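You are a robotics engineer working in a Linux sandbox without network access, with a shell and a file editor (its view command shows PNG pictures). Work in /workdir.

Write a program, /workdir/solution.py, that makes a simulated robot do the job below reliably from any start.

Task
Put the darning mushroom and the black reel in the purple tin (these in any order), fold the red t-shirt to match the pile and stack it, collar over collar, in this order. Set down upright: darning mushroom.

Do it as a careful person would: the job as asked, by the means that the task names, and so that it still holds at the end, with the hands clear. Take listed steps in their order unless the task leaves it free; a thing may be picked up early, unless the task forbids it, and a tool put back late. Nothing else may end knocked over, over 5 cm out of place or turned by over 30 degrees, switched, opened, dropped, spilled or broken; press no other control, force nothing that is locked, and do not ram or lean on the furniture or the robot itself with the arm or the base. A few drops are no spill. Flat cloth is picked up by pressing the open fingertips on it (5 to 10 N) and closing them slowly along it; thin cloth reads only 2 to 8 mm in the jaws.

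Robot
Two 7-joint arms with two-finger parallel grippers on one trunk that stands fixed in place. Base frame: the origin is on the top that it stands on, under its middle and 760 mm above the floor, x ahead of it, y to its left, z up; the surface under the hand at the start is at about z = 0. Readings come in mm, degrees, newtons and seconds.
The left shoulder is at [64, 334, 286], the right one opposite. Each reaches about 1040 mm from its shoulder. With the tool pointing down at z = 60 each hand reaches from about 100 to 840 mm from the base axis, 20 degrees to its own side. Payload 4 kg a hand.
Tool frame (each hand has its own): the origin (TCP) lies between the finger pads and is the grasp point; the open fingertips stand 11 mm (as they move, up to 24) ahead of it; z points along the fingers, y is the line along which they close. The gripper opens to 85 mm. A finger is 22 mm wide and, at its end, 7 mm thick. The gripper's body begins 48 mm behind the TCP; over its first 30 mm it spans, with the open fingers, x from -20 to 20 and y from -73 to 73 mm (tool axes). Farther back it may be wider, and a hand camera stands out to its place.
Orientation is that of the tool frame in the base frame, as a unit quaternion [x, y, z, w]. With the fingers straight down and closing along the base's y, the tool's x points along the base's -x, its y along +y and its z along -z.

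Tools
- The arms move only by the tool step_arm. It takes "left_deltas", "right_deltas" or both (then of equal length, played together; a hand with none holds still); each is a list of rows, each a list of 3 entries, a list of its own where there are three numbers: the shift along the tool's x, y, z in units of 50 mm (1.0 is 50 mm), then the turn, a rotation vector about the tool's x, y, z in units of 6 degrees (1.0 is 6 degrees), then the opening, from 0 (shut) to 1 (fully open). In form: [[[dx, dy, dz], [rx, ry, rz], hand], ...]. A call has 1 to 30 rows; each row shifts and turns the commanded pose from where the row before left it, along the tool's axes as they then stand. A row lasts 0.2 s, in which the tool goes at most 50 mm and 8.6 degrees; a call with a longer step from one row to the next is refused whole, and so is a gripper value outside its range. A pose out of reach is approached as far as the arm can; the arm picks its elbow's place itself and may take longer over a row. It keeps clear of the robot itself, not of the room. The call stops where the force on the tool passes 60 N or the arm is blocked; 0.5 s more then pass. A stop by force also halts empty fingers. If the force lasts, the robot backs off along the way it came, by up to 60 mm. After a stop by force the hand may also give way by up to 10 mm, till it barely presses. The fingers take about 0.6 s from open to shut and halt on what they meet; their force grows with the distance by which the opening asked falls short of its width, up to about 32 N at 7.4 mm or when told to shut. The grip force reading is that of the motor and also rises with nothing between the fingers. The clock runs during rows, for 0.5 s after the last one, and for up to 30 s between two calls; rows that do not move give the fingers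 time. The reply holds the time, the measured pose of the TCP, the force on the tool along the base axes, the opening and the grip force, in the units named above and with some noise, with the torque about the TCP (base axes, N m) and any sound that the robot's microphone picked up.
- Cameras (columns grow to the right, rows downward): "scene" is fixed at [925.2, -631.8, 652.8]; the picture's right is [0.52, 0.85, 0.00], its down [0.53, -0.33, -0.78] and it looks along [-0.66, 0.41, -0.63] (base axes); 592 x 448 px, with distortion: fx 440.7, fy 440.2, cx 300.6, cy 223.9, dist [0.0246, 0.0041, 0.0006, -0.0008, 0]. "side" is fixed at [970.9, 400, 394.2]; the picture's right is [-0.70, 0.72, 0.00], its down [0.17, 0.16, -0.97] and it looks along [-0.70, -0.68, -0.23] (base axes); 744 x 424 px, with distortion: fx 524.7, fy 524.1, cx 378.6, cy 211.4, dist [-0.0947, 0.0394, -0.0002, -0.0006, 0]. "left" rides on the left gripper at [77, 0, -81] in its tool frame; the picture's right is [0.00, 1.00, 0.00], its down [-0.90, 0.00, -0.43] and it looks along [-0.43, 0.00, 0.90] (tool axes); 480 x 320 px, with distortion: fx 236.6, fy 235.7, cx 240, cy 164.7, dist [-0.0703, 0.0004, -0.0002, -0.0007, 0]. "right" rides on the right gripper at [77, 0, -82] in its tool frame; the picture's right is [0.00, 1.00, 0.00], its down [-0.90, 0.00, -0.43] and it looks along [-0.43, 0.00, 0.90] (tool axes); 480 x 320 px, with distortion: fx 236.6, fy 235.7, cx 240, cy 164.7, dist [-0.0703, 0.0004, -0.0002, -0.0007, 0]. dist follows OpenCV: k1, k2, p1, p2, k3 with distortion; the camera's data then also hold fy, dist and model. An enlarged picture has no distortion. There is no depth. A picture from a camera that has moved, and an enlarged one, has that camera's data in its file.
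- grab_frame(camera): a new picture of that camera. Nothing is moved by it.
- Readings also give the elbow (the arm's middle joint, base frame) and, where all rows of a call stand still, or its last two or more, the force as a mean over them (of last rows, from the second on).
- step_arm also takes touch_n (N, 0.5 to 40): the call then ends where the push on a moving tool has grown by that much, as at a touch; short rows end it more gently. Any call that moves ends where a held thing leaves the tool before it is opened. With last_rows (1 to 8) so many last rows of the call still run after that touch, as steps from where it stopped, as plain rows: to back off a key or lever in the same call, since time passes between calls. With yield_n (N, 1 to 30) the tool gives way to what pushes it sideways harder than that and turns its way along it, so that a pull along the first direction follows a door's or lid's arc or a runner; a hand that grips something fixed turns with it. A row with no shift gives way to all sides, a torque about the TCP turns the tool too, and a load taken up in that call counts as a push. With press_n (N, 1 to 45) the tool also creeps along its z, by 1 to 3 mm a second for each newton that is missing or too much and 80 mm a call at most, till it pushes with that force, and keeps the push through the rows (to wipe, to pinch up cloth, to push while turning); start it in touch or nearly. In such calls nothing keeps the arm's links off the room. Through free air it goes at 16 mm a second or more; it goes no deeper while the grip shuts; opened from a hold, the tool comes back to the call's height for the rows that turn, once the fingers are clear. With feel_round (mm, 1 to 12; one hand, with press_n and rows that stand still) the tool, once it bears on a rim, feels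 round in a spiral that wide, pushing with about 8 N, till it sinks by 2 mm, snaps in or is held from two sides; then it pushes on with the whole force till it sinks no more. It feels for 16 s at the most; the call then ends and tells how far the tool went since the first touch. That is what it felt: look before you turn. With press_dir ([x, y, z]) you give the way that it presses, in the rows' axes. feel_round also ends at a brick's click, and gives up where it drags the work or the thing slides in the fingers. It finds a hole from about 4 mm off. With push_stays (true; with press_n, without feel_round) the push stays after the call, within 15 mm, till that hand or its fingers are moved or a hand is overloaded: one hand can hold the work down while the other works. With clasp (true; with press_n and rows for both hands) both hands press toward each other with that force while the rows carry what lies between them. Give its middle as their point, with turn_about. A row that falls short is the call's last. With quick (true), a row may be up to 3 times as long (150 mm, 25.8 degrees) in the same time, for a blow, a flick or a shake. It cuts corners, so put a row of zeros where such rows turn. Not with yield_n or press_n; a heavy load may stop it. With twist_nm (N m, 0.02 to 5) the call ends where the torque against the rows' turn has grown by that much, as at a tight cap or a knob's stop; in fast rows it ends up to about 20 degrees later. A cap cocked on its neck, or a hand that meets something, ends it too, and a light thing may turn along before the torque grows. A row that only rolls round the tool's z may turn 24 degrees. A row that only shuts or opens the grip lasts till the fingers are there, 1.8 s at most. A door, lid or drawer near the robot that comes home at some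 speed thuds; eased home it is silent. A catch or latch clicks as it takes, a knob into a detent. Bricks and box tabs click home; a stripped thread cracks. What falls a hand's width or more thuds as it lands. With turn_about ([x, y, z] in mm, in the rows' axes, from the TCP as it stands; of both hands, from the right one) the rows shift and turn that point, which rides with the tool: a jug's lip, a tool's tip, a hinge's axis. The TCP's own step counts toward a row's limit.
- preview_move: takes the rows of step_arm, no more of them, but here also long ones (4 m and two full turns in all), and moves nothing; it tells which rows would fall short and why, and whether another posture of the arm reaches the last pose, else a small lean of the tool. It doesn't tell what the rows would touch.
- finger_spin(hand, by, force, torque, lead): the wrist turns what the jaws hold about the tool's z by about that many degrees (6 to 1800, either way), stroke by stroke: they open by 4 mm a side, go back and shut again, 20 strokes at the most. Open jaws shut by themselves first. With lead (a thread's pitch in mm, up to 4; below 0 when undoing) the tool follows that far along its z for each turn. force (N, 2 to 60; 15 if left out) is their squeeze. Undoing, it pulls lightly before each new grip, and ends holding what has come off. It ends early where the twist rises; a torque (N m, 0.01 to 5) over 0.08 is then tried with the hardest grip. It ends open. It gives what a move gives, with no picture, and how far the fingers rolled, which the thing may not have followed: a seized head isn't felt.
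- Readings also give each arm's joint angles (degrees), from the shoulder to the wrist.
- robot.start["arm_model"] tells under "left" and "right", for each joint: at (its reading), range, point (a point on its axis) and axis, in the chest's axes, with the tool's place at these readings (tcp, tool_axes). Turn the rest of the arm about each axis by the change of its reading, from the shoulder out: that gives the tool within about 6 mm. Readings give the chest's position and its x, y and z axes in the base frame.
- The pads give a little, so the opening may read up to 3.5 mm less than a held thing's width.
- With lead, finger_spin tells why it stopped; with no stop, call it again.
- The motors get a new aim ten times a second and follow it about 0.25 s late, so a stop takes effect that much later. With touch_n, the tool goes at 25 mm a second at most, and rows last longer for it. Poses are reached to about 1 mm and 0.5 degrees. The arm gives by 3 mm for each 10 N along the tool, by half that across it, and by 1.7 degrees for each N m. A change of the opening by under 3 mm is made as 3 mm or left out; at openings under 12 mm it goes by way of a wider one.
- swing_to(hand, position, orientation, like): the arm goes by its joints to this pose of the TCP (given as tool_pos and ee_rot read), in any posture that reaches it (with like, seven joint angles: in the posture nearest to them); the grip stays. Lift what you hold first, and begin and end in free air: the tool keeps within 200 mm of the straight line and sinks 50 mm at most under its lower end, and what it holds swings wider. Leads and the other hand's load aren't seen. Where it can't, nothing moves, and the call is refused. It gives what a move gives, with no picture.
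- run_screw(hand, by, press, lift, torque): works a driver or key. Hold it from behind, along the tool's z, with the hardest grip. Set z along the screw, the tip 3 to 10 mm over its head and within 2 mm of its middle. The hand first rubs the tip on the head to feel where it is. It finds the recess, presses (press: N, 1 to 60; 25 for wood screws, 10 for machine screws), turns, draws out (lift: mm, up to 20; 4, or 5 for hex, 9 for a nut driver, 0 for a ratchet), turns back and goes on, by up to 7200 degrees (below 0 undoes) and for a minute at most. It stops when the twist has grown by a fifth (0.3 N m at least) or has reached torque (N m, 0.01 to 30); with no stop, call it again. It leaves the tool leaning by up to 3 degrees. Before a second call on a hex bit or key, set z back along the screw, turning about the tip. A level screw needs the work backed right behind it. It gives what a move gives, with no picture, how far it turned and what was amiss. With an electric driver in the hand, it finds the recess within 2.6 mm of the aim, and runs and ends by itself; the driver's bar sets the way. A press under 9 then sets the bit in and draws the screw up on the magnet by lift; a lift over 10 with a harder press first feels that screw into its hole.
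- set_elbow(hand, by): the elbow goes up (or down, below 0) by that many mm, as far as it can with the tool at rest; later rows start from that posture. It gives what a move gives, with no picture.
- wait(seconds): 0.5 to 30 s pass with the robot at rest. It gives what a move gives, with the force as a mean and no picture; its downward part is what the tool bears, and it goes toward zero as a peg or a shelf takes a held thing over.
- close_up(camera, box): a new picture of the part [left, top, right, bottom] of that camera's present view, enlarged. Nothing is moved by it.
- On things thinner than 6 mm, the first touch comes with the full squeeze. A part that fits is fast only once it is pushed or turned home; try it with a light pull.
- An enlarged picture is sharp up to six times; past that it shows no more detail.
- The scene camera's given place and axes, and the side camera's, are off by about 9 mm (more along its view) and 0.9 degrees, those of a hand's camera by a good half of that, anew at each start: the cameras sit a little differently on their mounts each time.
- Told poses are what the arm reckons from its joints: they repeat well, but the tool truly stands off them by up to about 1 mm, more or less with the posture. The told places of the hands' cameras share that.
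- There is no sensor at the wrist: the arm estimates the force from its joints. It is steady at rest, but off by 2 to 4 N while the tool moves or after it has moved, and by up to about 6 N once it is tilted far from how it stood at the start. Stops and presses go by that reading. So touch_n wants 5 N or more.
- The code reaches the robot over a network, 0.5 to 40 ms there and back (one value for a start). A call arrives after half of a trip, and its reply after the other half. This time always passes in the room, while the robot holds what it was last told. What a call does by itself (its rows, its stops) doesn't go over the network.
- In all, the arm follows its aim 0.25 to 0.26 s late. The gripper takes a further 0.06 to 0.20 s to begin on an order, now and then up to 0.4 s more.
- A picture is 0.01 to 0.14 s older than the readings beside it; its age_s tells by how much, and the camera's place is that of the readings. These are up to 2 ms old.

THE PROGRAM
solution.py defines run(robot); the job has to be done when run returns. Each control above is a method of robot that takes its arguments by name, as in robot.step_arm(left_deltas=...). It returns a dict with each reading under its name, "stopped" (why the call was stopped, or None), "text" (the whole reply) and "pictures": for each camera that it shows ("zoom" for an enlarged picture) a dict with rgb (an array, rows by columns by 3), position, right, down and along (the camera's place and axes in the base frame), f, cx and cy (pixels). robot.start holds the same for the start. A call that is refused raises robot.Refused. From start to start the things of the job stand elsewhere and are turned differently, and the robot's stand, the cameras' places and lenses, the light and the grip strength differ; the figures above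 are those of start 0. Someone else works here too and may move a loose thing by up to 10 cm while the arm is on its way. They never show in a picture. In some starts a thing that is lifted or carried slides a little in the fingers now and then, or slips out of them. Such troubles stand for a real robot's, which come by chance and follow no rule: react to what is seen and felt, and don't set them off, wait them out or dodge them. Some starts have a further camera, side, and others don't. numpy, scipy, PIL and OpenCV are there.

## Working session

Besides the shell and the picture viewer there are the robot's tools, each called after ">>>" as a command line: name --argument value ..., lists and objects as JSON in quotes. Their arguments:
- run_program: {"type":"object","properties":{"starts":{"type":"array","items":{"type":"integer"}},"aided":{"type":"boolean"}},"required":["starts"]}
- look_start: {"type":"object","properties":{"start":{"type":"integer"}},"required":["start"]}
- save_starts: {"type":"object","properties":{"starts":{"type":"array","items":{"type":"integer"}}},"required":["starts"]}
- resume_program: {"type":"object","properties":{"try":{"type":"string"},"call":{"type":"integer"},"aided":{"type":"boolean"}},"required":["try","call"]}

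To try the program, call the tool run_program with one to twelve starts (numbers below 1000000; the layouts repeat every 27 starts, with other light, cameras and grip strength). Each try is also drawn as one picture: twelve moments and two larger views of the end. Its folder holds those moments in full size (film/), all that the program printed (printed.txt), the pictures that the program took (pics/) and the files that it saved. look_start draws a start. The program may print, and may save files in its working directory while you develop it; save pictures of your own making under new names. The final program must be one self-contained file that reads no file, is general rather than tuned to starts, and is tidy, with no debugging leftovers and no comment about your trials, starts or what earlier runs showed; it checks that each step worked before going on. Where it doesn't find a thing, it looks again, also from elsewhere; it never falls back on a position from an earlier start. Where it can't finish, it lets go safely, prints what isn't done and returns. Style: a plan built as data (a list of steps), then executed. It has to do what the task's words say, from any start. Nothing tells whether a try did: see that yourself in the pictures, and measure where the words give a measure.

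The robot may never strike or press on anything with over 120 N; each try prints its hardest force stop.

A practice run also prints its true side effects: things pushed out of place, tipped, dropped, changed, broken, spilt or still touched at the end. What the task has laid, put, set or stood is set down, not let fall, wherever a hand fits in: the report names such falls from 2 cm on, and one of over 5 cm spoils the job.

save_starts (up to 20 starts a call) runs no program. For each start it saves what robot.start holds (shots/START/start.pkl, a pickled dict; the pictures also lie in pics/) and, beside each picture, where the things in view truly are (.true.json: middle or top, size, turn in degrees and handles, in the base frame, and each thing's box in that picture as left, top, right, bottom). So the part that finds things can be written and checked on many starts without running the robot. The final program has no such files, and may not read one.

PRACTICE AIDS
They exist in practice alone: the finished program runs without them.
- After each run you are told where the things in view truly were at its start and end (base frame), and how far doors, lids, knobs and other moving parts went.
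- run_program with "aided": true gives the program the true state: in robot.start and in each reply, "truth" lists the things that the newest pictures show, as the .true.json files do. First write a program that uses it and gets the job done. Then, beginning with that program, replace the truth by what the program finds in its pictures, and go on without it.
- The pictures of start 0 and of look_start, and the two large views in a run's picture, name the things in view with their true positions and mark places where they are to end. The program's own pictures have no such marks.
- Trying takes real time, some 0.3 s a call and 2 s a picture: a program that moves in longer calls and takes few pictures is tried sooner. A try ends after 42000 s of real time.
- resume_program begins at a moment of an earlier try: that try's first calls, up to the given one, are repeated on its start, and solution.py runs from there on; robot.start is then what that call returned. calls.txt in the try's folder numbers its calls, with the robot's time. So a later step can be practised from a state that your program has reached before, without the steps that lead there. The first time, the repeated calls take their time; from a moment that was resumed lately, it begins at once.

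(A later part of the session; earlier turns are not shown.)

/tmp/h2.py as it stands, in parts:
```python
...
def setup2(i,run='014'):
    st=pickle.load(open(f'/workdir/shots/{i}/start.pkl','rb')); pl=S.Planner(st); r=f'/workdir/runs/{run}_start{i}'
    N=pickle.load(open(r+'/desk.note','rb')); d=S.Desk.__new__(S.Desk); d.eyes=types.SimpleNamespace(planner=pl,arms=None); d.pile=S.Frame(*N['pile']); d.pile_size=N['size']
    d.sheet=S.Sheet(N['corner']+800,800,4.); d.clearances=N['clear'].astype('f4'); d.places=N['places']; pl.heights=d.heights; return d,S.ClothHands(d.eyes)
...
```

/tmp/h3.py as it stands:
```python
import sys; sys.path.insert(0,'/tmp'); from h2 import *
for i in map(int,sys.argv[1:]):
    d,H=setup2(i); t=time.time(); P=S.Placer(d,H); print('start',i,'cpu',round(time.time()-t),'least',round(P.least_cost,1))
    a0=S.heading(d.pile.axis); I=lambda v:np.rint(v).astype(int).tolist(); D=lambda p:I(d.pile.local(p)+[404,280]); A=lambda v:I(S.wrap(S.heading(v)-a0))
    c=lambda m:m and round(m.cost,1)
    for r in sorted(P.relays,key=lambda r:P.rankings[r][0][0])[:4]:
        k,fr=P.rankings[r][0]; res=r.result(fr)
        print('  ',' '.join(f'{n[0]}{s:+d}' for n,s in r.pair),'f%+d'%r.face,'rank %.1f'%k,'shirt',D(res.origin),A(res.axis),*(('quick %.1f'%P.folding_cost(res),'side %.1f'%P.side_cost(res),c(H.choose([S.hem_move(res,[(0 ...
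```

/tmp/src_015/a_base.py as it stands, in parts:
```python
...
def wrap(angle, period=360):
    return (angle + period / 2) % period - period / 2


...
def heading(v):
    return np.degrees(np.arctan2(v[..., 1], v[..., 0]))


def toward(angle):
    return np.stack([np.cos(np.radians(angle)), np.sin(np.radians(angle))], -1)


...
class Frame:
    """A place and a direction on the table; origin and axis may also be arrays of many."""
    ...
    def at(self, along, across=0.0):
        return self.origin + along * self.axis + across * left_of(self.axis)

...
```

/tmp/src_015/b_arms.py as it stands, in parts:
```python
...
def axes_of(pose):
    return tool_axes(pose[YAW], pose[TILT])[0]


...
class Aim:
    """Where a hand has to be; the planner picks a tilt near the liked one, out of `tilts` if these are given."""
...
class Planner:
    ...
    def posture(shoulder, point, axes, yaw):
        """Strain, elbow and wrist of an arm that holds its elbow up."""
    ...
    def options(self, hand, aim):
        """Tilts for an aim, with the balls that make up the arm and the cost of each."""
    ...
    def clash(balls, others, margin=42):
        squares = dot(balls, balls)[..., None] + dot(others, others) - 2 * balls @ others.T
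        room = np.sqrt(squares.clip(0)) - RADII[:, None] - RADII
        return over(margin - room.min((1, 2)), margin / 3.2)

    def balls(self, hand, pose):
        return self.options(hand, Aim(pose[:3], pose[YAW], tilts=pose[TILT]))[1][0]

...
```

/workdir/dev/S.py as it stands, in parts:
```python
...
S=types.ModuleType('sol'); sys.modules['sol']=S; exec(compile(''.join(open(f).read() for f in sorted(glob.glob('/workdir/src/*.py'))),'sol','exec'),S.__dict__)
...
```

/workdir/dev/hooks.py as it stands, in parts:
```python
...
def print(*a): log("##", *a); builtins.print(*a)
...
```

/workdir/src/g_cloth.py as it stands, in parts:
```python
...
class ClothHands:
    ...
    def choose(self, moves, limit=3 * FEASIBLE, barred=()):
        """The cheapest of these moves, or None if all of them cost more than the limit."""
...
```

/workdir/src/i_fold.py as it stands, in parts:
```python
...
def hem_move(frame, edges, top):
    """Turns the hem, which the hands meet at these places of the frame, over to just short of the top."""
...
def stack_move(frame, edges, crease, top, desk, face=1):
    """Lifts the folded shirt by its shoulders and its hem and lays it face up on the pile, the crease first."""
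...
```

```bash
cd /workdir; cat src/e_tin* dev/hooks.py; cat /tmp/h2.py /tmp/h4.py /tmp/h5.py
```

```text
# ---------------------------------------------------------------- the tin

BOARD_TOP, TIN_FLOOR, TIN_RIM, TIN_SIZE = 9.0, 13.0, 45.0, np.array([150.0, 100.0])
MATCH, SLOT, HOVER = 0.58, 31.0, 47.0
MUSHROOM_PROFILE = ((0, 26), (6, 27), (15, 10), (64, 11))
REEL_RINGS = ((0, 2, 4, 5, 6.5, 9.5, 11.5, 12.5), (-0.7, -0.55, 0.9, 0.6, -0.3, -0.3, 0.8, 0.85))


def find_mushroom(view, near, radius, base):
    """Its place, by the outline that it has in this view when it stands, and the match from 0 to 1."""
    sheet, patch, place = Sheet(near, radius + 70, 1.5), Sheet((0, 0), 120, 1.5), near
    rgb, seen = view.from_above(sheet, base)
    evidence = opened(is_pale_wood(rgb) & seen, 3).astype(np.float32)
    for reach in (radius, 15):
        eye = view.position - np.r_[place, base]
        rims = [(ring(np.zeros(2), r, 16) * eye[2] - eye[:2] * h) / (eye[2] - h) for h, r in MUSHROOM_PROFILE]
        solid = np.any([patch.fill(convex_hull(np.r_[a, b])) for a, b in zip(rims, rims[1:])], 0)
        around = between(patch.distance(solid), 4, 15)
        score = cv2.filter2D(evidence, -1, (solid / solid.sum() - 2 * around / around.sum()).astype(np.float32))
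        score[norm(sheet.points - place) > reach] = -1
        place = sheet.points[score > score.max() - 0.02].mean(0)
    return place, score.max()


def find_reel(view, near, radius, base):
    """Its place, by the light and dark rings on its top, and the match from 0 to 1."""
    sheet, radii = Sheet(near, radius + 15, 0.75), norm(Sheet((0, 0), 12.75, 0.75).points)
    rgb, seen = view.from_above(sheet, base + 40)
    light, (warm, yellow, _) = np.log(rgb.sum(-1) + 9), tints(rgb)
    weights = (radii < 12.5) / np.maximum(radii, 2)
    weights /= weights.sum()
    rings = np.interp(radii, *REEL_RINGS)
    rings -= (weights * rings).sum()

    def mean(image, factor=1.0):
        return cv2.filter2D(image.astype(np.float32), -1, (weights * factor).astype(np.float32))

    score = mean(light, rings) / np.sqrt((mean(light ** 2) - mean(light) ** 2 + 0.01) * (weights * rings ** 2).sum())
    score[(norm(sheet.points - near) > radius) | (mean(seen) < 0.6) | (mean(np.hypot(warm, yellow)) > 0.35)] = 0
    return sheet.points.reshape(-1, 2)[score.argmax()], score.max()


@dataclass(frozen=True)
class Thing:
    """A round thing that stands upright; its profile lists (height, radius) from the foot up."""
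    name: str
    find: object
    profile: tuple
    grip_height: float
    grip_width: float

    def obstacles(self, place, base):
        return [(place, radius, base + height) for height, radius in self.profile[1:]]


MUSHROOM = Thing("darning mushroom", find_mushroom, MUSHROOM_PROFILE, 50, 21)
REEL = Thing("black reel", find_reel, ((0, 13), (40, 13)), 33, 25)


class Tin:
    """Puts things into the purple tin."""

    def __init__(self, eyes):
        self.eyes, self.arms, self.planner = eyes, eyes.arms, eyes.planner
        self.frame = Frame(eyes.search(is_purple, TIN_RIM, TIN_SIZE.prod()), np.array([1.0, 0.0]))
        self.places = {}

    def level(self, place):
        return TIN_FLOOR if (np.abs(self.frame.local(place)) < TIN_SIZE / 2 - 8).all() else BOARD_TOP

    def track(self, view):
        """Fits the tin's rim to a view that may show only a part of it; tells whether it shows enough."""
        sheet = Sheet(self.frame.origin, 220, 2.0)
        rgb, seen = view.from_above(sheet, TIN_RIM)
        purple = is_purple(rgb) & seen
        if sheet.area(purple) < 0.09 * TIN_SIZE.prod():
            return False
        outside = seen & ~ndimage.binary_fill_holes(purple) & ~is_pale_wood(rgb)
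        evidence, patch, fits = (purple - 0.5 * outside).astype(np.float32), Sheet((0, 0), 120, 2.0), []
        eye = view.position - np.r_[self.frame.origin, BOARD_TOP]
        for angle in heading(self.frame.axis) + np.arange(-90, 90, 3):
            rim = corners_of(Frame(np.zeros(2), toward(angle)), *TIN_SIZE)
            foot = 0.96 * rim + (eye[:2] - rim) * (TIN_RIM - BOARD_TOP) / eye[2]
            solid = patch.fill(convex_hull(np.r_[rim, foot]))
            score = cv2.filter2D(evidence, -1, solid.astype(np.float32))
            score -= 3 * norm(sheet.points - self.frame.origin).clip(0, 60)
            fits.append((score.max(), Frame(sheet.points[score > score.max() - 3].mean(0), toward(angle))))
        self.frame = max(fits, key=lambda fit: fit[0])[1]
        return True

    def locate(self, thing, view, near, radius):
        """Notes the thing's place if this view shows it standing; tells whether it does."""
        place, match = thing.find(view, near, radius, self.level(near))
        if match > MATCH:
            self.places[thing] = thing.find(view, place, 15, self.level(place))[0]
        return match > MATCH

    def look_closely(self, thing, hand, view, others=()):
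        """Enlarges the likeliest part of a view, and then the other parts, till one shows the thing."""
        spots = [thing.find(view, self.frame.origin, 290, BOARD_TOP)[0], *others]
        return any(self.locate(thing, self.eyes.close_up(hand, view, at_level(ring(spot, 100), BOARD_TOP)), spot, 150)
                   for spot in spots)

    def look_for(self, thing):
        """Finds the tin and a thing in or around it, from above and then from other sides."""
        for shift in np.r_[np.zeros((1, 2)), ring(np.zeros(2), 150, 4)]:
            centre = (self.places.get(thing, self.frame.origin) + self.frame.origin) / 2 + shift
            hand, view = self.eyes.overlook(at_level(ring(centre, 180), BOARD_TOP), (420, 480))
            if not self.track(view):
                self.frame = Frame(self.eyes.search(is_purple, TIN_RIM, TIN_SIZE.prod()), self.frame.axis)
            elif self.look_closely(thing, hand, view, ring(self.frame.origin, 140, 5)):
                self.look_closely(REEL if thing == MUSHROOM else MUSHROOM, hand, view)
                return
        raise Trouble(f"the {thing.name} is not to be seen standing")

    def target(self, thing):
        """Its half of the tin, or the half that the other thing leaves free."""
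        inside = [place for other, place in self.places.items() if other != thing and self.level(place) == TIN_FLOOR]
        halves = [self.frame.at(way * SLOT) for way in (1, -1)]
        if inside:
            return max(halves, key=lambda half: norm(half - inside[0]))
        return min(halves, key=lambda half: self.planner.reach_of_either(half))

    def grasp_options(self, hand, thing, place, base, yaw, leans):
        """Costs of holding the thing there with the hand leaning about its closing line, and the aim."""
        tilts = leans[:, None] * toward(yaw)
        axes = tool_axes(yaw, tilts)
        centre = np.r_[place, base + thing.grip_height]
        aim = Aim(centre + FINGERTIP * axes[..., 2], yaw, thing.grip_width + 28, tilts=tilts)
        half = aim.gap / 2
        fingers = centre + np.array([(x, side * y, z) for x in (-13, 13) for side in (1, -1) for y, z in (
            (half + 7, 22), (half + 12, 0), (half + 24, -20), (66, -45), (73, -70))]) @ axes.transpose(0, 2, 1)
        rim = corners_of(self.frame, *TIN_SIZE)
        obstacles = [(a + share * (b - a), 4, TIN_RIM) for a, b in zip(rim, np.roll(rim, 1, 0))
                     for share in np.arange(0, 1, 0.1)]
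        for other, spot in self.places.items():
            obstacles += other.obstacles(spot, self.level(spot)) if other != thing else []
        room = np.min([np.hypot((norm(fingers[..., :2] - spot) - radius).clip(0), (fingers[..., 2] - top).clip(0))
                       for spot, radius, top in obstacles], (0, 2))
        raised = replace(aim, point=aim.point + [0, 0, 70])
        return (np.maximum(self.planner.options(hand, aim)[2], self.planner.options(hand, raised)[2])
                + over(14 - room, 6)), aim

    def plan(self, thing, hands):
        """The hand and its poses for taking the thing and for setting it down, with the same lean."""
        leans, best = np.arange(-48.0, 49, 6), None
        place, target = self.places[thing], self.target(thing)
        for hand in hands:
            yaws = self.planner.bearing(hand, place) + np.arange(-150, 151, 15)
            picks = [self.grasp_options(hand, thing, place, self.level(place), yaw, leans) for yaw in yaws]
            puts = [self.grasp_options(hand, thing, target, TIN_FLOOR, yaw, leans) for yaw in yaws]
            for (pick_cost, pick), (put_cost, put) in itertools.product(picks, puts):
                cost = (pick_cost + put_cost + abs(put.yaw - pick.yaw) / 120
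                        + abs(pick.yaw - self.arms.pose[hand][YAW]) / 300)
                if best is None or cost.min() < best[0]:
                    best = cost.min(), hand, *(aim.pose(aim.tilts, cost.argmin()) for aim in (pick, put))
        if best[0] > 4 * FEASIBLE:
            raise Trouble(f"no hand can get at the {thing.name}")
        return best[1:]

    def approach(self, thing):
        """Hovers just over the thing until a last look finds it under the fingers."""
        for _ in range(3):
            planned = self.places[thing]
            hand, pick, put = self.plan(thing, HANDS)
            self.arms.travel({hand: moved(pick, up=HOVER)}, later=[{hand: pick}, {hand: put}])
            if not self.locate(thing, self.eyes.view(hand), planned, 70):
                break
            if norm(self.places[thing] - planned) < 18:
                return hand, moved(pick, self.places[thing] - planned), put
        raise Trouble(f"the {thing.name} is not where it was seen")

    def check_hold(self, hand, thing):
        if abs(self.arms.gap(hand) - thing.grip_width) > 8:
            raise Trouble(f"the {thing.name} is not in the fingers")

    def is_stowed(self, thing):
        return thing in self.places and self.level(self.places[thing]) == TIN_FLOOR

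    def pick_up(self, thing, hand, pick):
        arms = self.arms
        arms.move({hand: moved(pick, up=HOVER)}, {hand: moved(pick, up=12)}, {hand: pick}, step=25)
        if abs(arms.gap(hand) - pick[GAP]) > 3 or norm(arms.force(hand)) > 15:
            arms.shift([hand], up=HOVER + 20)
            raise Trouble(f"a finger has met the {thing.name}")
        arms.shift([hand], gap=thing.grip_width + 6)
        arms.shift([hand], gap=0)
        self.check_hold(hand, thing)

    def retrack(self, hand, higher):
        """Finds the tin again from the carrying hand, if need be from a higher pose."""
        if not self.track(self.eyes.view(hand)):
            self.arms.carry([{hand: higher}])
            if not self.track(self.eyes.view(hand)):
                raise Trouble("the tin is out of sight")

    def set_down(self, thing, hand, put):
        """Carries the held thing low over the rim and stands it on the floor of the tin, wherever that now is."""
        arms, target, clear = self.arms, self.target(thing), TIN_RIM + 14 - TIN_FLOOR
        arms.move({hand: moved(arms.pose[hand], up=clear + 4)}, {hand: moved(put, up=clear)}, step=22)
        touches = []
        for inward in (0.0, 0.25, 0.5):
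            self.check_hold(hand, thing)
            self.retrack(hand, moved(put, up=clear + 130))
            place = moved(put, self.target(thing) + inward * (self.frame.origin - self.target(thing)) - target)
            arms.move({hand: moved(place, up=clear)}, step=15)
            arms.move({hand: moved(place, up=-14)}, step=3, touch_n=5)
            touches.append(arms.pose[hand][2] - put[2])
            if touches[-1] < 7 or len(touches) == 3 or len(touches) == 2 and np.ptp(touches) < 2.5:
                break
            arms.move({hand: moved(place, up=clear)}, step=22)
        arms.shift([hand], gap=thing.grip_width + 14, rows=3)
        arms.shift([hand], up=90, step=25)

    def stow(self, thing):
        self.look_for(thing)
        if not self.is_stowed(thing):
            hand, pick, put = self.approach(thing)
            self.pick_up(thing, hand, pick)
            self.set_down(thing, hand, moved(put, gap=0))
            if not self.locate(thing, self.eyes.view(hand), self.target(thing), 40):
                self.look_for(thing)
        if not self.is_stowed(thing):
            raise Trouble(f"the {thing.name} is not seen standing in the tin")




# ================================================================ development hooks
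import builtins, pickle, time, traceback
MOCK = globals().get("MOCK", False)
DEV = dict(n=0, tag="start", job=None, truth=None, t0=time.time(), time=0)
np.set_printoptions(precision=0, suppress=True, linewidth=250)
def log(*a):
    with open("log.txt", "a") as f: builtins.print(*a, file=f)
def ints(v): return np.rint(np.asarray(v, float)).astype(int).tolist()
def print(*a): log("##", *a); builtins.print(*a)
class Spy:
    def __init__(s, robot): s.r = robot; s.start = robot.start; s.Refused = robot.Refused
    def report(s, r, hands, what, t, goals):
        DEV["time"] = r["time"]; parts = []
        for h in hands:
            parts.append(f"{h[0]} {ints(DEV['job'].arms.measured(h, 0)[:6])} F{ints(r[h + '_ft_force'])} g{r[h + '_finger_gap']} j{ints(r[h + '_joint angles'])}".replace(", ", " "))
        log(f"  . {DEV['tag']} t={r['time']} {what} [{time.time() - t:.0f}s]", " | ".join(parts), goals)
        for l in r["text"].split("\n"):
            if l and not l.startswith(("left_", "right_", "time", "chest")) and "joints allow" not in l: log("  !", l[:260])
    def step_arm(s, **kw):
        if time.time() - DEV["t0"] > DEV.get("limit", 8400): raise RuntimeError("dev time limit")
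        t = time.time(); r = s.r.step_arm(**kw); DEV["job"].arms.reply = r
        s.report(r, [h for h in HANDS if h + "_deltas" in kw], f"n{len(kw.get('left_deltas') or kw.get('right_deltas'))}", t, "")
        return r
    def swing_to(s, **kw):
        t = time.time()
        try: r = s.r.swing_to(**kw)
        except s.Refused as e: log("  ! swing refused", kw["hand"], ints(kw["position"]), ints(kw["like"]), str(e)[:200]); raise
        DEV["job"].arms.reply = r; s.report(r, [kw["hand"]], "swing", t, "like" + str(ints(kw["like"])).replace(", ", " "))
        return r
    def preview_move(s, **kw):
        try: r = s.r.preview_move(**kw)
        except s.Refused as e: log("  ! preview refused", str(e)[:200]); raise
        log("  PREVIEW", len(kw.get('left_deltas') or kw.get('right_deltas')), r["text"][:420].replace("\n", " / ")); return r
    def keep(s, r, key, name):
        p = dict(r["pictures"][key]); p["truth"] = r.get("truth"); p["time"] = DEV["time"]
        cam = name.lstrip("z"); p["gains"] = DEV["job"].eyes.gains[cam]; p["offset"] = np.array(DEV["job"].eyes.offsets.get(cam, np.zeros(3)))
        if DEV["job"]: p["pose"] = {h: moved(DEV["job"].arms.now(h), gap=DEV["job"].arms.gap(h)) for h in HANDS}
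        DEV["file"] = f"p{DEV['n']:03d}_{DEV['tag']}_{name}.pkl"
        pickle.dump(p, open(DEV["file"], "wb")); DEV["n"] += 1
        for t in r.get("truth") or []:
            if "centre" in t or "own_corners" in t: DEV.setdefault("things", {})[t["name"]] = t
        return r
    def grab_frame(s, camera): return s.keep(s.r.grab_frame(camera=camera), camera, camera)
    def close_up(s, camera, box): return s.keep(s.r.close_up(camera=camera, box=box), "zoom", "z" + camera)
def snap(*cams):
    for c in cams:
        if c in DEV["spy"].start["pictures"] and not MOCK: DEV["spy"].grab_frame(c)
def hook(cls, name, tag=None, before=None, after=None):
    f = getattr(cls, name)
    def g(*a, **k):
        old = DEV["tag"]; DEV["tag"] = tag or old; t = time.process_time()
        try:
            if before: before(*a, **k)
            r = f(*a, **k); DEV["cpu"] = time.process_time() - t
            if after: after(r, *a, **k)
            return r
        except Trouble as e:
            if tag: log("  trouble in", name, e)
            raise
        finally: DEV["tag"] = old
    setattr(cls, name, g)
def true(name): return DEV.get("things", {}).get(name, {})
def shirt_truth():
    t = true("red t-shirt")
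    return np.array(t["own_corners"] + [t["neck"]], float) if t else None
def true_face():
    C = shirt_truth()
    if C is None: return 0
    cross = lambda a, b, c: (b[0] - a[0]) * (c[1] - a[1]) - (b[1] - a[1]) * (c[0] - a[0])
    return int(np.sign(sum(cross(C[0], C[i], C[i + 1]) for i in (1, 2)) + cross(C[2], C[4], C[3]))) * (1 if MOCK else FACE_SIGN)
FACE_SIGN = -1
def note(**kw): pickle.dump(kw, open(DEV["file"][:-4] + ".note", "wb"))
def after_look(c, shirt, *a):
    C = shirt_truth(); note(outline=c.outline)
    log(f"LOOK {DEV['file']} t={DEV['time']} wall={time.time() - DEV['t0']:.0f} spread {c.spread:.2f} truth", None if C is None else ints(C), true("red t-shirt").get("lies_open"), true("red t-shirt").get("top_z"))
hook(Job, "__init__", after=lambda r, job, robot: DEV.update(job=job))
def after_desk(r, d, eyes, tin):
    log("DESK", ints(d.pile.origin), ints(heading(d.pile.axis)), ints(d.pile_size), "true", true("folded yellow t-shirt").get("centre"), true("folded yellow t-shirt").get("yaw"), "places", len(d.places))
    pickle.dump(dict(corner=d.sheet.corner, clear=d.clearances.astype("f2"), pile=(d.pile.origin, d.pile.axis), size=d.pile_size, places=d.places), open("desk.note", "wb"))
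hook(Desk, "__init__", "desk", after=after_desk)
hook(Desk, "find_pile", "pile")
hook(Tin, "look_for", "things")
hook(Tin, "approach", "approach")
hook(Tin, "stow", "stow")
hook(Tin, "track", after=lambda r, tin, v: log("TIN", DEV["file"], ints(tin.frame.origin), ints(heading(tin.frame.axis)), "true", true("purple tin").get("centre"), true("purple tin").get("yaw")))
hook(Tin, "locate", after=lambda r, tin, t, v, near, radius: log("FIND", DEV["file"], t.name, r, ints(tin.places.get(t, [0, 0])), round(float(t.find(v, tin.places[t], 15, tin.level(tin.places[t]))[1]), 2) if r else "", "true", true(t.name).get("centre"), true(t.name).get("tilt")))
hook(Shirt, "look", "look", after=after_look)
hook(Eyes, "calibrate", "cal", after=lambda r, e: log("CAL", {h: ints(o) for h, o in e.offsets.items()}))
hook(Cloth, "recognise", after=lambda r, c: log("LIE", r[0] and (LIES.index(r[0]), ints(r[1].origin), ints(heading(r[1].axis)), round(float(c.fit(r[0])[0]), 1), list(c.corners(*r)))))
def after_verdict(r, s, c, f):
    e = PATTERN_SHEET.read(LIES[0].errors, f.local(c.outline))
    log("VERDICT", r, f"rough {c.roughness(f):.2f} (mean {e.mean():.1f} p96 {np.percentile(e, 96):.0f} ridges {c.ridges():.2f}) side {s.placer.side_cost(f):.1f} end {s.placer.end_cost(f):.1f} least {s.placer.least_cost:.1f}")
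hook(Spreader, "can_be_folded", after=after_verdict)
_neckline = neckline
def neckline(view, nape, z, colour):
    r = _neckline(view, nape, z, colour); log("NECK", DEV["file"], round(float(r), 3), "true face", true_face() if colour is is_red else "")
    if colour is is_red: note(nape=(nape.origin, nape.axis), z=z, face=true_face())
    if MOCK: return float(true_face() == -1) if colour is is_red else float(nape.axis @ MOCK_COLLAR > 0)
    return r
hook(Shirt, "shows_front", "face")
def before_folded(s, c, length): log("FOLDED", ints(length), ints(c.extent(s.frame)), "pile", ints(c.extent(s.desk.pile)), "area", ints(c.sheet.area(c.mask) / 100), "ridges", round(float(c.ridges()), 2))
hook(Shirt, "folded", before=before_folded, after=lambda r, s, c, length: log("   ->", ints(s.frame.origin), ints(heading(s.frame.axis)), ints(c.extent(s.frame)), "fill", round(float(c.sheet.area(c.mask) / np.ptp(c.extent(s.frame), axis=0).prod()), 2)))
hook(Shirt, "stack", after=lambda r, s: (s.shows_front(Frame(s.frame.at(s.folded(s.look(PILE_TOP + 10), 229)[1] - NECK[0]), s.frame.axis), PILE_TOP + 12)))
hook(Placer, "__init__", after=lambda r, p, *a: log("PLACER cpu", round(DEV["cpu"], 1), "least", round(float(p.least_cost), 1)))
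hook(Placer, "end_cost", "rate")
hook(ClothHands, "choose", after=lambda m, *a: DEV["tag"] != "rate" and log("CHOSE", m and f"cost {m.cost:.1f} span {m.span:.0f} " + " ".join(f"{h} {ints(o.spot)} in {ints(heading(o.inward))} -> {ints(m.path[-1][h][:3])}" for h, o in m.holds.items()) + f" stroke {ints(heading(m.stroke))}", f"cpu {DEV['cpu']:.1f}"))
hook(ClothHands, "correction", after=lambda r, s, hand, hold, cloth: (note(spot=hold.spot + r, inward=hold.inward, outline=cloth.outline + r), log("CORR", DEV["file"], ints(r))))
hook(ClothHands, "pinch", "pinch", after=lambda r, s, move, c: snap(*move.holds))
hook(ClothHands, "stretch", "stretch", after=lambda r, s, span: log("STRETCH", ints(span), "->", ints(r)))
hook(ClothHands, "perform", "carry")
hook(ClothHands, "get_ready", "ready", after=lambda r, *a: r or log("NOT READY"))
hook(ClothHands, "let_go", "letgo", before=lambda s, hands, stroke: snap("scene", *hands), after=lambda r, s, hands, stroke: snap(*hands))
hook(Job, "let_go", "recover", before=lambda job: snap("scene", "side"))
for _n in ("drags", "relayings"): hook(Spreader, _n, before=lambda *a, _n=_n: log("TRY", _n))
for _n in ("fold_side", "fold_hem", "stack"): hook(Shirt, _n, before=lambda s, *a, _n=_n: log("STEP", _n, *a))
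_run = run
def run(robot):
    DEV["spy"] = Spy(robot)
    if "setup" in globals(): setup(robot)
    try: _run(DEV["spy"])
    except Exception: log(traceback.format_exc()); builtins.print(traceback.format_exc()[-600:])
    DEV["tag"] = "end"; snap("scene", "side"); log("END t", DEV["time"], "wall", round(time.time() - DEV["t0"]))
import sys; sys.path.insert(0,'/workdir/dev')
from t_place import *
def setup2(i,run='014'):
    st=pickle.load(open(f'/workdir/shots/{i}/start.pkl','rb')); pl=S.Planner(st); r=f'/workdir/runs/{run}_start{i}'
    N=pickle.load(open(r+'/desk.note','rb')); d=S.Desk.__new__(S.Desk); d.eyes=types.SimpleNamespace(planner=pl,arms=None); d.pile=S.Frame(*N['pile']); d.pile_size=N['size']
    d.sheet=S.Sheet(N['corner']+800,800,4.); d.clearances=N['clear'].astype('f4'); d.places=N['places']; pl.heights=d.heights; return d,S.ClothHands(d.eyes)
if __name__=='__main__':
  d,H=setup2(int(sys.argv[1])); P=S.Placer.__new__(S.Placer); P.desk,P.hands,P.planner=d,H,H.planner
  ys=np.arange(-330,121,30); print('          ',*['%5d'%y for y in ys])
  for a in range(-60,61,15):
    for x in map(int,sys.argv[2].split(',')):
        row=[]
        for y in ys:
            fr=S.Frame(d.pile.at(x-404,y-280),S.toward(S.heading(d.pile.axis)+a)); sc=P.side_cost(fr)
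            if sc>4: row.append('    .'); continue
            m=H.choose([S.hem_move(fr,(0,0),440)],40); s=H.choose([S.stack_move(fr,(433,433),212,440,d)],40)
            row.append('%2s/%-2s'%tuple('--' if k is None else round(k.cost) for k in (m,s)))
        if any('/' in r for r in row): print('a%4d x%4d'%(a,x),*row)
import sys; sys.path.insert(0,'/tmp'); from h2 import *
d,H=setup2(int(sys.argv[1]),'015')
ys=np.arange(-250,101,50); print('centre     ',*['%5d'%y for y in ys])
for a in range(-90,91,22):
    for x in map(int,sys.argv[2].split(',')):
        row=[]
        for y in ys:
            ax=S.toward(S.heading(d.pile.axis)+a); fr=S.Frame(d.pile.at(x-404,y-280)-220*ax,ax)
            if max(d.crowding(fr.at(u,v),0) for u in (-5,220,440) for v in (-90,90))>1.5: row.append('    .'); continue
            m=H.choose([S.hem_move(fr,[(0,73),(0,-73)],440)],20); s=H.choose([S.stack_move(fr,[(433,73),(433,-73)],212,440,d)],20)
            row.append('%2s/%-2s'%tuple('--' if k is None else round(k.cost) for k in (m,s)))
        if any('/' in r for r in row): print('a%4d x%4d'%(a,x),*row)
import sys; sys.path.insert(0,'/tmp'); from h2 import *
import itertools
d,H=setup2(int(sys.argv[1]),'015'); pl=H.planner
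I=lambda v:np.rint(v).astype(int).tolist()
for a,x,y in eval(sys.argv[2]):
    ax=S.toward(S.heading(d.pile.axis)+a); fr=S.Frame(d.pile.at(x-404,y-280)-220*ax,ax)
    m=H.choose([S.hem_move(fr,[(0,73),(0,-73)],440)],200)
    print((a,x,y),'cost',round(m.cost,1),'yaws',I(list(m.yaws.values())),'inward',[I(S.wrap(S.heading(h.inward)-S.heading(ax))) for h in m.holds.values()])
    for poses in [m.pinches]+m.path:
        c={h:float(pl.options(h,S.Aim(p[:3],p[3],tilts=p[4:6]))[2][0]) for h,p in poses.items()}
        st={h:float(pl.posture(pl.shoulder[h],p[:3],S.axes_of(p),p[3])[0]) for h,p in poses.items()}
        print('    ',{h:(I(p[:6]),round(c[h],1),round(st[h],1)) for h,p in poses.items()},'clash %.1f'%pl.clash(pl.balls('left',poses['left'])[None],pl.balls('right',poses['right']))[0])
```

```bash
cd /workdir; cat dev/S.py dev/t_place.py | head -40; cat > /tmp/h5.py <<'E'
import sys; sys.path.insert(0,'/tmp'); from h2 import *
import itertools
d,H=setup2(int(sys.argv[1]),'015'); pl=H.planner; d.pile_size=d.pile_size+8
I=lambda v:np.rint(v).astype(int).tolist()
print('shoulders',{h:I(s) for h,s in pl.shoulder.items()})
for a,x,y in eval(sys.argv[2]):
    ax=S.toward(S.heading(d.pile.axis)+a); fr=S.Frame(d.pile.at(x-404,y-280)-220*ax,ax)
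    m=H.choose([S.hem_move(fr,[(0,73),(0,-73)],440) if len(sys.argv)<4 else S.stack_move(fr,[(433,73),(433,-73)],212,440,d)],200)
    print((a,x,y),'cost',round(m.cost,1),'yaws',I(list(m.yaws.values())),'inward',[I(S.wrap(S.heading(h.inward)-S.heading(ax))) for h in m.holds.values()],[h for h,_ in m.pinches])
    for poses in [p for _,p in m.pinches]+m.path:
        c={h:float(pl.options(h,S.Aim(p[:3],p[3],tilts=p[4:6]))[2][0]) for h,p in poses.items()}
        st={h:float(pl.posture(pl.shoulder[h],p[:3],S.axes_of(p),p[3])[0]) for h,p in poses.items()}
        print('    ',{h:(I(p[:6]),round(c[h],1),round(st[h],1)) for h,p in poses.items()},'clash %.1f'%pl.clash(pl.balls('left',poses['left'])[None],pl.balls('right',poses['right']))[0])
E
python3 /tmp/h5.py 1 "[(0,330,-100),(20,330,-100),(-20,330,-100),(42,310,-80),(0,330,0)]"
```

```text
import sys,glob,types,pickle,os,numpy as np,cv2
from PIL import Image
S=types.ModuleType('sol'); sys.modules['sol']=S; exec(compile(''.join(open(f).read() for f in sorted(glob.glob('/workdir/src/*.py'))),'sol','exec'),S.__dict__)
_pl={}; WB=True; CAL=not os.environ.get('NOCAL'); OFF=pickle.load(open('/workdir/dev/offsets.pkl','rb'))
def view(f):
    p=pickle.load(open(f,'rb')); cam=f[:-4].split('_')[-1].lstrip('z'); st=int(f.split('start')[1].split('/')[0]); gp=f'/workdir/shots/{st}/start.pkl'
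    v=S.View(p,p['gains'] if 'gains' in p else S.white_gains(pickle.load(open(gp,'rb'))['pictures'][cam]['rgb']) if os.path.exists(gp) and WB else 1.)
    if cam in S.HANDS and 'pose' in p and CAL: v.position+=S.axes_of(p['pose'][cam])@p.get('offset',OFF.get((st,cam),np.zeros(3)))
    v.T={}; v.p=p; v.name=f.split('start')[1].replace('.pkl','')
    for t in p.get('truth') or []:
        if 'centre' in t: v.T[t['name']]=t
    cam=f[:-4].split('_')[-1]; cam=cam[1:] if cam[0]=='z' else cam; v.cam=cam; v.zoom=f[:-4].split('_')[-1][0]=='z'
    if 'pose' in p:
        i=int(f.split('start')[1].split('/')[0])%27
        if i not in _pl: _pl[i]=S.Planner(pickle.load(open(f'/workdir/shots/{i}/start.pkl','rb')))
        for h,pose in p['pose'].items():
            first=len(S.HAND_BALLS)*(h==cam); v.hide_balls(_pl[i].balls(h,pose)[first:],S.RADII[first:])
            if h==cam: v.hide_fingers(pose)
    return v
def show(ims,cols,gamma=.75):
    ims=list(ims)
    while len(ims)%cols: ims.append(ims[0]*0)
    im=np.vstack([np.hstack(ims[i:i+cols]) for i in range(0,len(ims),cols)]).clip(0,255); Image.fromarray((255*(im/255.)**gamma).astype('u1')).save('/workdir/view/a.png')
def label(im,t,y=12): im=np.ascontiguousarray(im); cv2.putText(im,t,(2,y),0,.38,(255,255,0),1); return im
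# t_place.py START: placement costs on the real desk map of run 011 (pictures re-used)
import sys,os,types,time; sys.path.insert(0,'/workdir/dev')
from S import *
def setup(i,run='011'):
    st=pickle.load(open(f'/workdir/shots/{i}/start.pkl','rb')); pl=S.Planner(st); r=f'/workdir/runs/{run}_start{i}'
    N=pickle.load(open(r+'/desk.note','rb')); views=[view(f) for f in sorted(glob.glob(r+'/p00[0-6]_*.pkl')) if f.split('_')[-1][:-4] in S.HANDS and ('desk' in f or 'pile' in f)]
    d=S.Desk.__new__(S.Desk); d.eyes=types.SimpleNamespace(planner=pl,arms=None); d.pile=S.Frame(*N['pile']); d.pile_size=N['size']
    t=[T['purple tin'] for T in (view(f).T for f in sorted(glob.glob(r+'/p0[01]*_things_*.pkl'))) if 'purple tin' in T][0]; d.tin=types.SimpleNamespace(frame=S.Frame(np.array(t['centre'][:2]),S.toward(t['yaw'])))
    d.sheet=S.Sheet(N['corner']+800,800,4.); free=d.free_ground(views); d.clearances=d.sheet.distance(~free&(d.overhang(d.sheet.points)<-10)); d.places=d.sheet.points[::6,::6][free[::6,::6]]
    pl.heights=d.heights; H=S.ClothHands(d.eyes); return d,H,views
if __name__=='__main__':
  ims=[]
  for i in map(int,sys.argv[1:]):
    d,H,views=setup(i); t=time.time(); P=S.Placer(d,H); print('start',i,'cpu',round(time.time()-t),'least',round(P.least_cost,1))
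    a0=S.heading(d.pile.axis); I=lambda v:np.rint(v).astype(int).tolist(); D=lambda p:I(d.pile.local(p)+[404,280]); A=lambda v:I(S.wrap(S.heading(v)-a0))
    def parts(fr):
shoulders {'left': [60, 330, 286], 'right': [60, -330, 286]}
(0, 330, -100) cost 35.1 yaws [-68, 92] inward [20, 0] [['right'], ['left']]
     {'right': ([136, -190, 3, 92, 8, -18], 6.9, 6.4), 'left': ([149, -34, 90, -68, -35, -28], 1.0, 0.2)} clash 1.1
     {'left': ([129, -37, 1, -68, 4, 8], 19.1, 0.0), 'right': ([156, -180, 26, 92, -42, 21], 0.9, 0.0)} clash 0.1
     {'left': ([183, -32, 84, -68, -42, -35], 1.4, 0.2), 'right': ([189, -178, 84, 92, -14, -7], 0.1, 0.0)} clash 0.0
     {'left': ([272, -29, 139, -68, -28, -14], 0.4, 0.0), 'right': ([279, -174, 139, 92, 0, 7], 0.0, 0.0)} clash 0.0
     {'left': ([400, -23, 145, -68, -21, -14], 0.3, 0.0), 'right': ([406, -169, 145, 92, 7, 7], 0.0, 0.0)} clash 0.1
     {'left': ([489, -19, 99, -68, -21, -14], 0.3, 0.0), 'right': ([495, -165, 99, 92, 7, 7], 0.0, 0.0)} clash 0.1
     {'left': ([523, -18, 27, -68, -1, -20], 0.2, 0.0), 'right': ([529, -164, 26, 92, -1, 24], 0.2, 0.0)} clash 0.0
(20, 330, -100) cost 9.8 yaws [-48, -48] inward [20, 20] [['left', 'right']]
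     {'left': ([118, -113, 4, -48, -11, 23], 0.3, 0.0), 'right': ([176, -249, 8, -48, -27, 40], 3.7, 0.3)} clash 1.5
     {'left': ([171, -93, 84, -48, -7, -14], 0.1, 0.0), 'right': ([226, -228, 84, -48, -21, 7], 0.2, 0.0)} clash 0.0
     {'left': ([253, -59, 139, -48, 0, -14], 0.1, 0.0), 'right': ([309, -194, 139, -48, 0, 7], 0.0, 0.0)} clash 0.0
     {'left': ([371, -10, 145, -48, 0, -21], 0.2, 0.0), 'right': ([427, -145, 145, -48, 0, 0], 0.0, 0.0)} clash 0.0
     {'left': ([454, 24, 99, -48, 0, -21], 0.2, 0.0), 'right': ([509, -111, 99, -48, 0, 0], 0.0, 0.0)} clash 0.0
     {'left': ([485, 37, 23, -48, 4, -4], 0.0, 0.0), 'right': ([541, -98, 25, -48, -12, 13], 0.1, 0.0)} clash 0.0
(-20, 330, -100) cost 8.1 yaws [-108, 72] inward [0, 0] [['left'], ['right']]
     {'left': ([166, 41, 1, -108, 9, 4], 1.3, 0.9), 'right': ([139, -109, 90, 72, -35, 14], 0.6, 0.0)} clash 0.3
     {'right': ([117, -112, 2, 72, 3, -14], 1.9, 0.2), 'left': ([183, 30, 26, -108, -35, -21], 0.7, 0.0)} clash 0.0
     {'left': ([216, 20, 84, -108, -35, -28], 0.8, 0.0), 'right': ([172, -119, 84, 72, 7, -14], 0.1, 0.0)} clash 0.0
     {'left': ([301, -7, 139, -108, -28, -28], 0.6, 0.0), 'right': ([257, -146, 139, 72, 7, 0], 0.0, 0.0)} clash 0.0
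     {'left': ([423, -45, 145, -108, -21, -28], 0.5, 0.0), 'right': ([379, -185, 145, 72, 0, 14], 0.1, 0.0)} clash 0.0
     {'left': ([508, -72, 99, -108, -21, -28], 0.5, 0.0), 'right': ([464, -212, 99, 72, 0, 14], 0.1, 0.0)} clash 0.0
     {'left': ([540, -83, 29, -108, -13, -40], 0.7, 0.0), 'right': ([496, -222, 23, 72, 2, 6], 0.0, 0.0)} clash 0.0
(42, 310, -80) cost 6.2 yaws [-206, -46] inward [20, 0] [['left', 'right']]
     {'left': ([120, -179, 5, -206, -24, 19], 0.4, 0.0), 'right': ([219, -277, 7, -46, -24, 35], 0.7, 0.0)} clash 0.1
     {'left': ([161, -141, 84, -206, 0, -7], 0.0, 0.0), 'right': ([263, -245, 84, -46, -14, 0], 0.1, 0.0)} clash 0.0
     {'left': ([224, -78, 139, -198, 7, -7], 0.0, 0.0), 'right': ([327, -183, 139, -46, -7, 0], 0.0, 0.0)} clash 0.0
     {'left': ([316, 11, 145, -181, 0, -7], 0.0, 0.0), 'right': ([418, -93, 145, -46, 0, 0], 0.0, 0.0)} clash 0.0
     {'left': ([379, 74, 99, -169, 7, 0], 0.0, 0.0), 'right': ([482, -31, 99, -46, 0, 0], 0.0, 0.0)} clash 0.0
     {'left': ([403, 97, 22, -164, 0, 0], 0.0, 0.0), 'right': ([506, -7, 23, -46, -4, 4], 0.0, 0.0)} clash 0.0
(0, 330, 0) cost 45.4 yaws [-88, 92] inward [0, 0] [['left'], ['right']]
     {'left': ([125, 65, 0, -88, 7, 0], 34.6, 4.4), 'right': ([151, -80, 90, 92, -28, 14], 0.4, 0.0)} clash 0.0
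     {'right': ([132, -86, 1, 92, 7, -6], 6.4, 2.1), 'left': ([145, 66, 26, -88, -35, -14], 0.6, 0.0)} clash 0.0
     {'left': ([179, 67, 84, -88, -35, -28], 0.8, 0.0), 'right': ([185, -78, 84, 92, 7, -7], 0.0, 0.0)} clash 0.0
     {'left': ([268, 71, 139, -88, -21, -28], 0.5, 0.0), 'right': ([274, -75, 139, 92, 0, 14], 0.1, 0.0)} clash 0.0
     {'left': ([396, 77, 145, -88, -21, -28], 0.5, 0.0), 'right': ([402, -69, 145, 92, 0, 14], 0.1, 0.0)} clash 0.0
     {'left': ([485, 81, 99, -88, -21, -28], 0.5, 0.0), 'right': ([491, -65, 99, 92, 0, 14], 0.1, 0.0)} clash 0.0
     {'left': ([519, 82, 27, -88, 1, -30], 0.4, 0.0), 'right': ([525, -64, 25, 92, -1, 18], 0.1, 0.0)} clash 0.0
```

```bash
cd /workdir; ls runs | sed 's/_start.*//' | uniq -c; grep -H -E "^## (stand|find)" runs/*/log.txt | cut -c1-200; grep -l -i "slip\|left the tool\|leaves" runs/*/log.txt; ls runs/015_start3 | grep -v "^p[0-9]"; python3 /tmp/h3.py 1 11 2>&1 | tail -40
```

```text
      1 003
      1 004
      4 005
     10 006
     10 007
      1 008
      1 009
     12 010
     12 011
      6 012
      6 013
     12 014
     12 015
runs/015_start8/log.txt:## stand the darning mushroom in the tin: stopped in row 5 (left hand): the held thing left the tool; the commanded pose is now the measured one
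runs/007_start10/log.txt
runs/010_start11/log.txt
runs/010_start13/log.txt
runs/010_start19/log.txt
runs/010_start25/log.txt
runs/010_start3/log.txt
runs/010_start9/log.txt
runs/015_start8/log.txt
calls.txt
desk.note
film
film.png
log.txt
pics
printed.txt
solution.py
start 1 cpu 52 least 15.4
   c+1 h+1 f+1 rank 0.0 shirt [124, -213] 32 quick 9.2 side 0.2 9.0 1.1
   h+1 h-1 f+1 rank 0.9 shirt [107, -29] -22 quick 14.5 side 0.4 17.4 2.0
   c+1 c-1 f-1 rank 6.1 shirt [501, -117] -172
   c-1 h-1 f-1 rank 6.7 shirt [112, -285] 52
start 11 cpu 24 least 17.9
   h+1 h-1 f+1 rank 0.0 shirt [103, -97] -4 quick 12.3 side 0.3 10.2 1.7
   c+1 c-1 f-1 rank 6.9 shirt [530, -148] 176
   c-1 h-1 f+1 rank 7.2 shirt [85, -97] -8 quick 12.5 side 0.3 11.5 2.6
   c+1 c-1 f+1 rank 10.4 shirt [213, 17] -74
```

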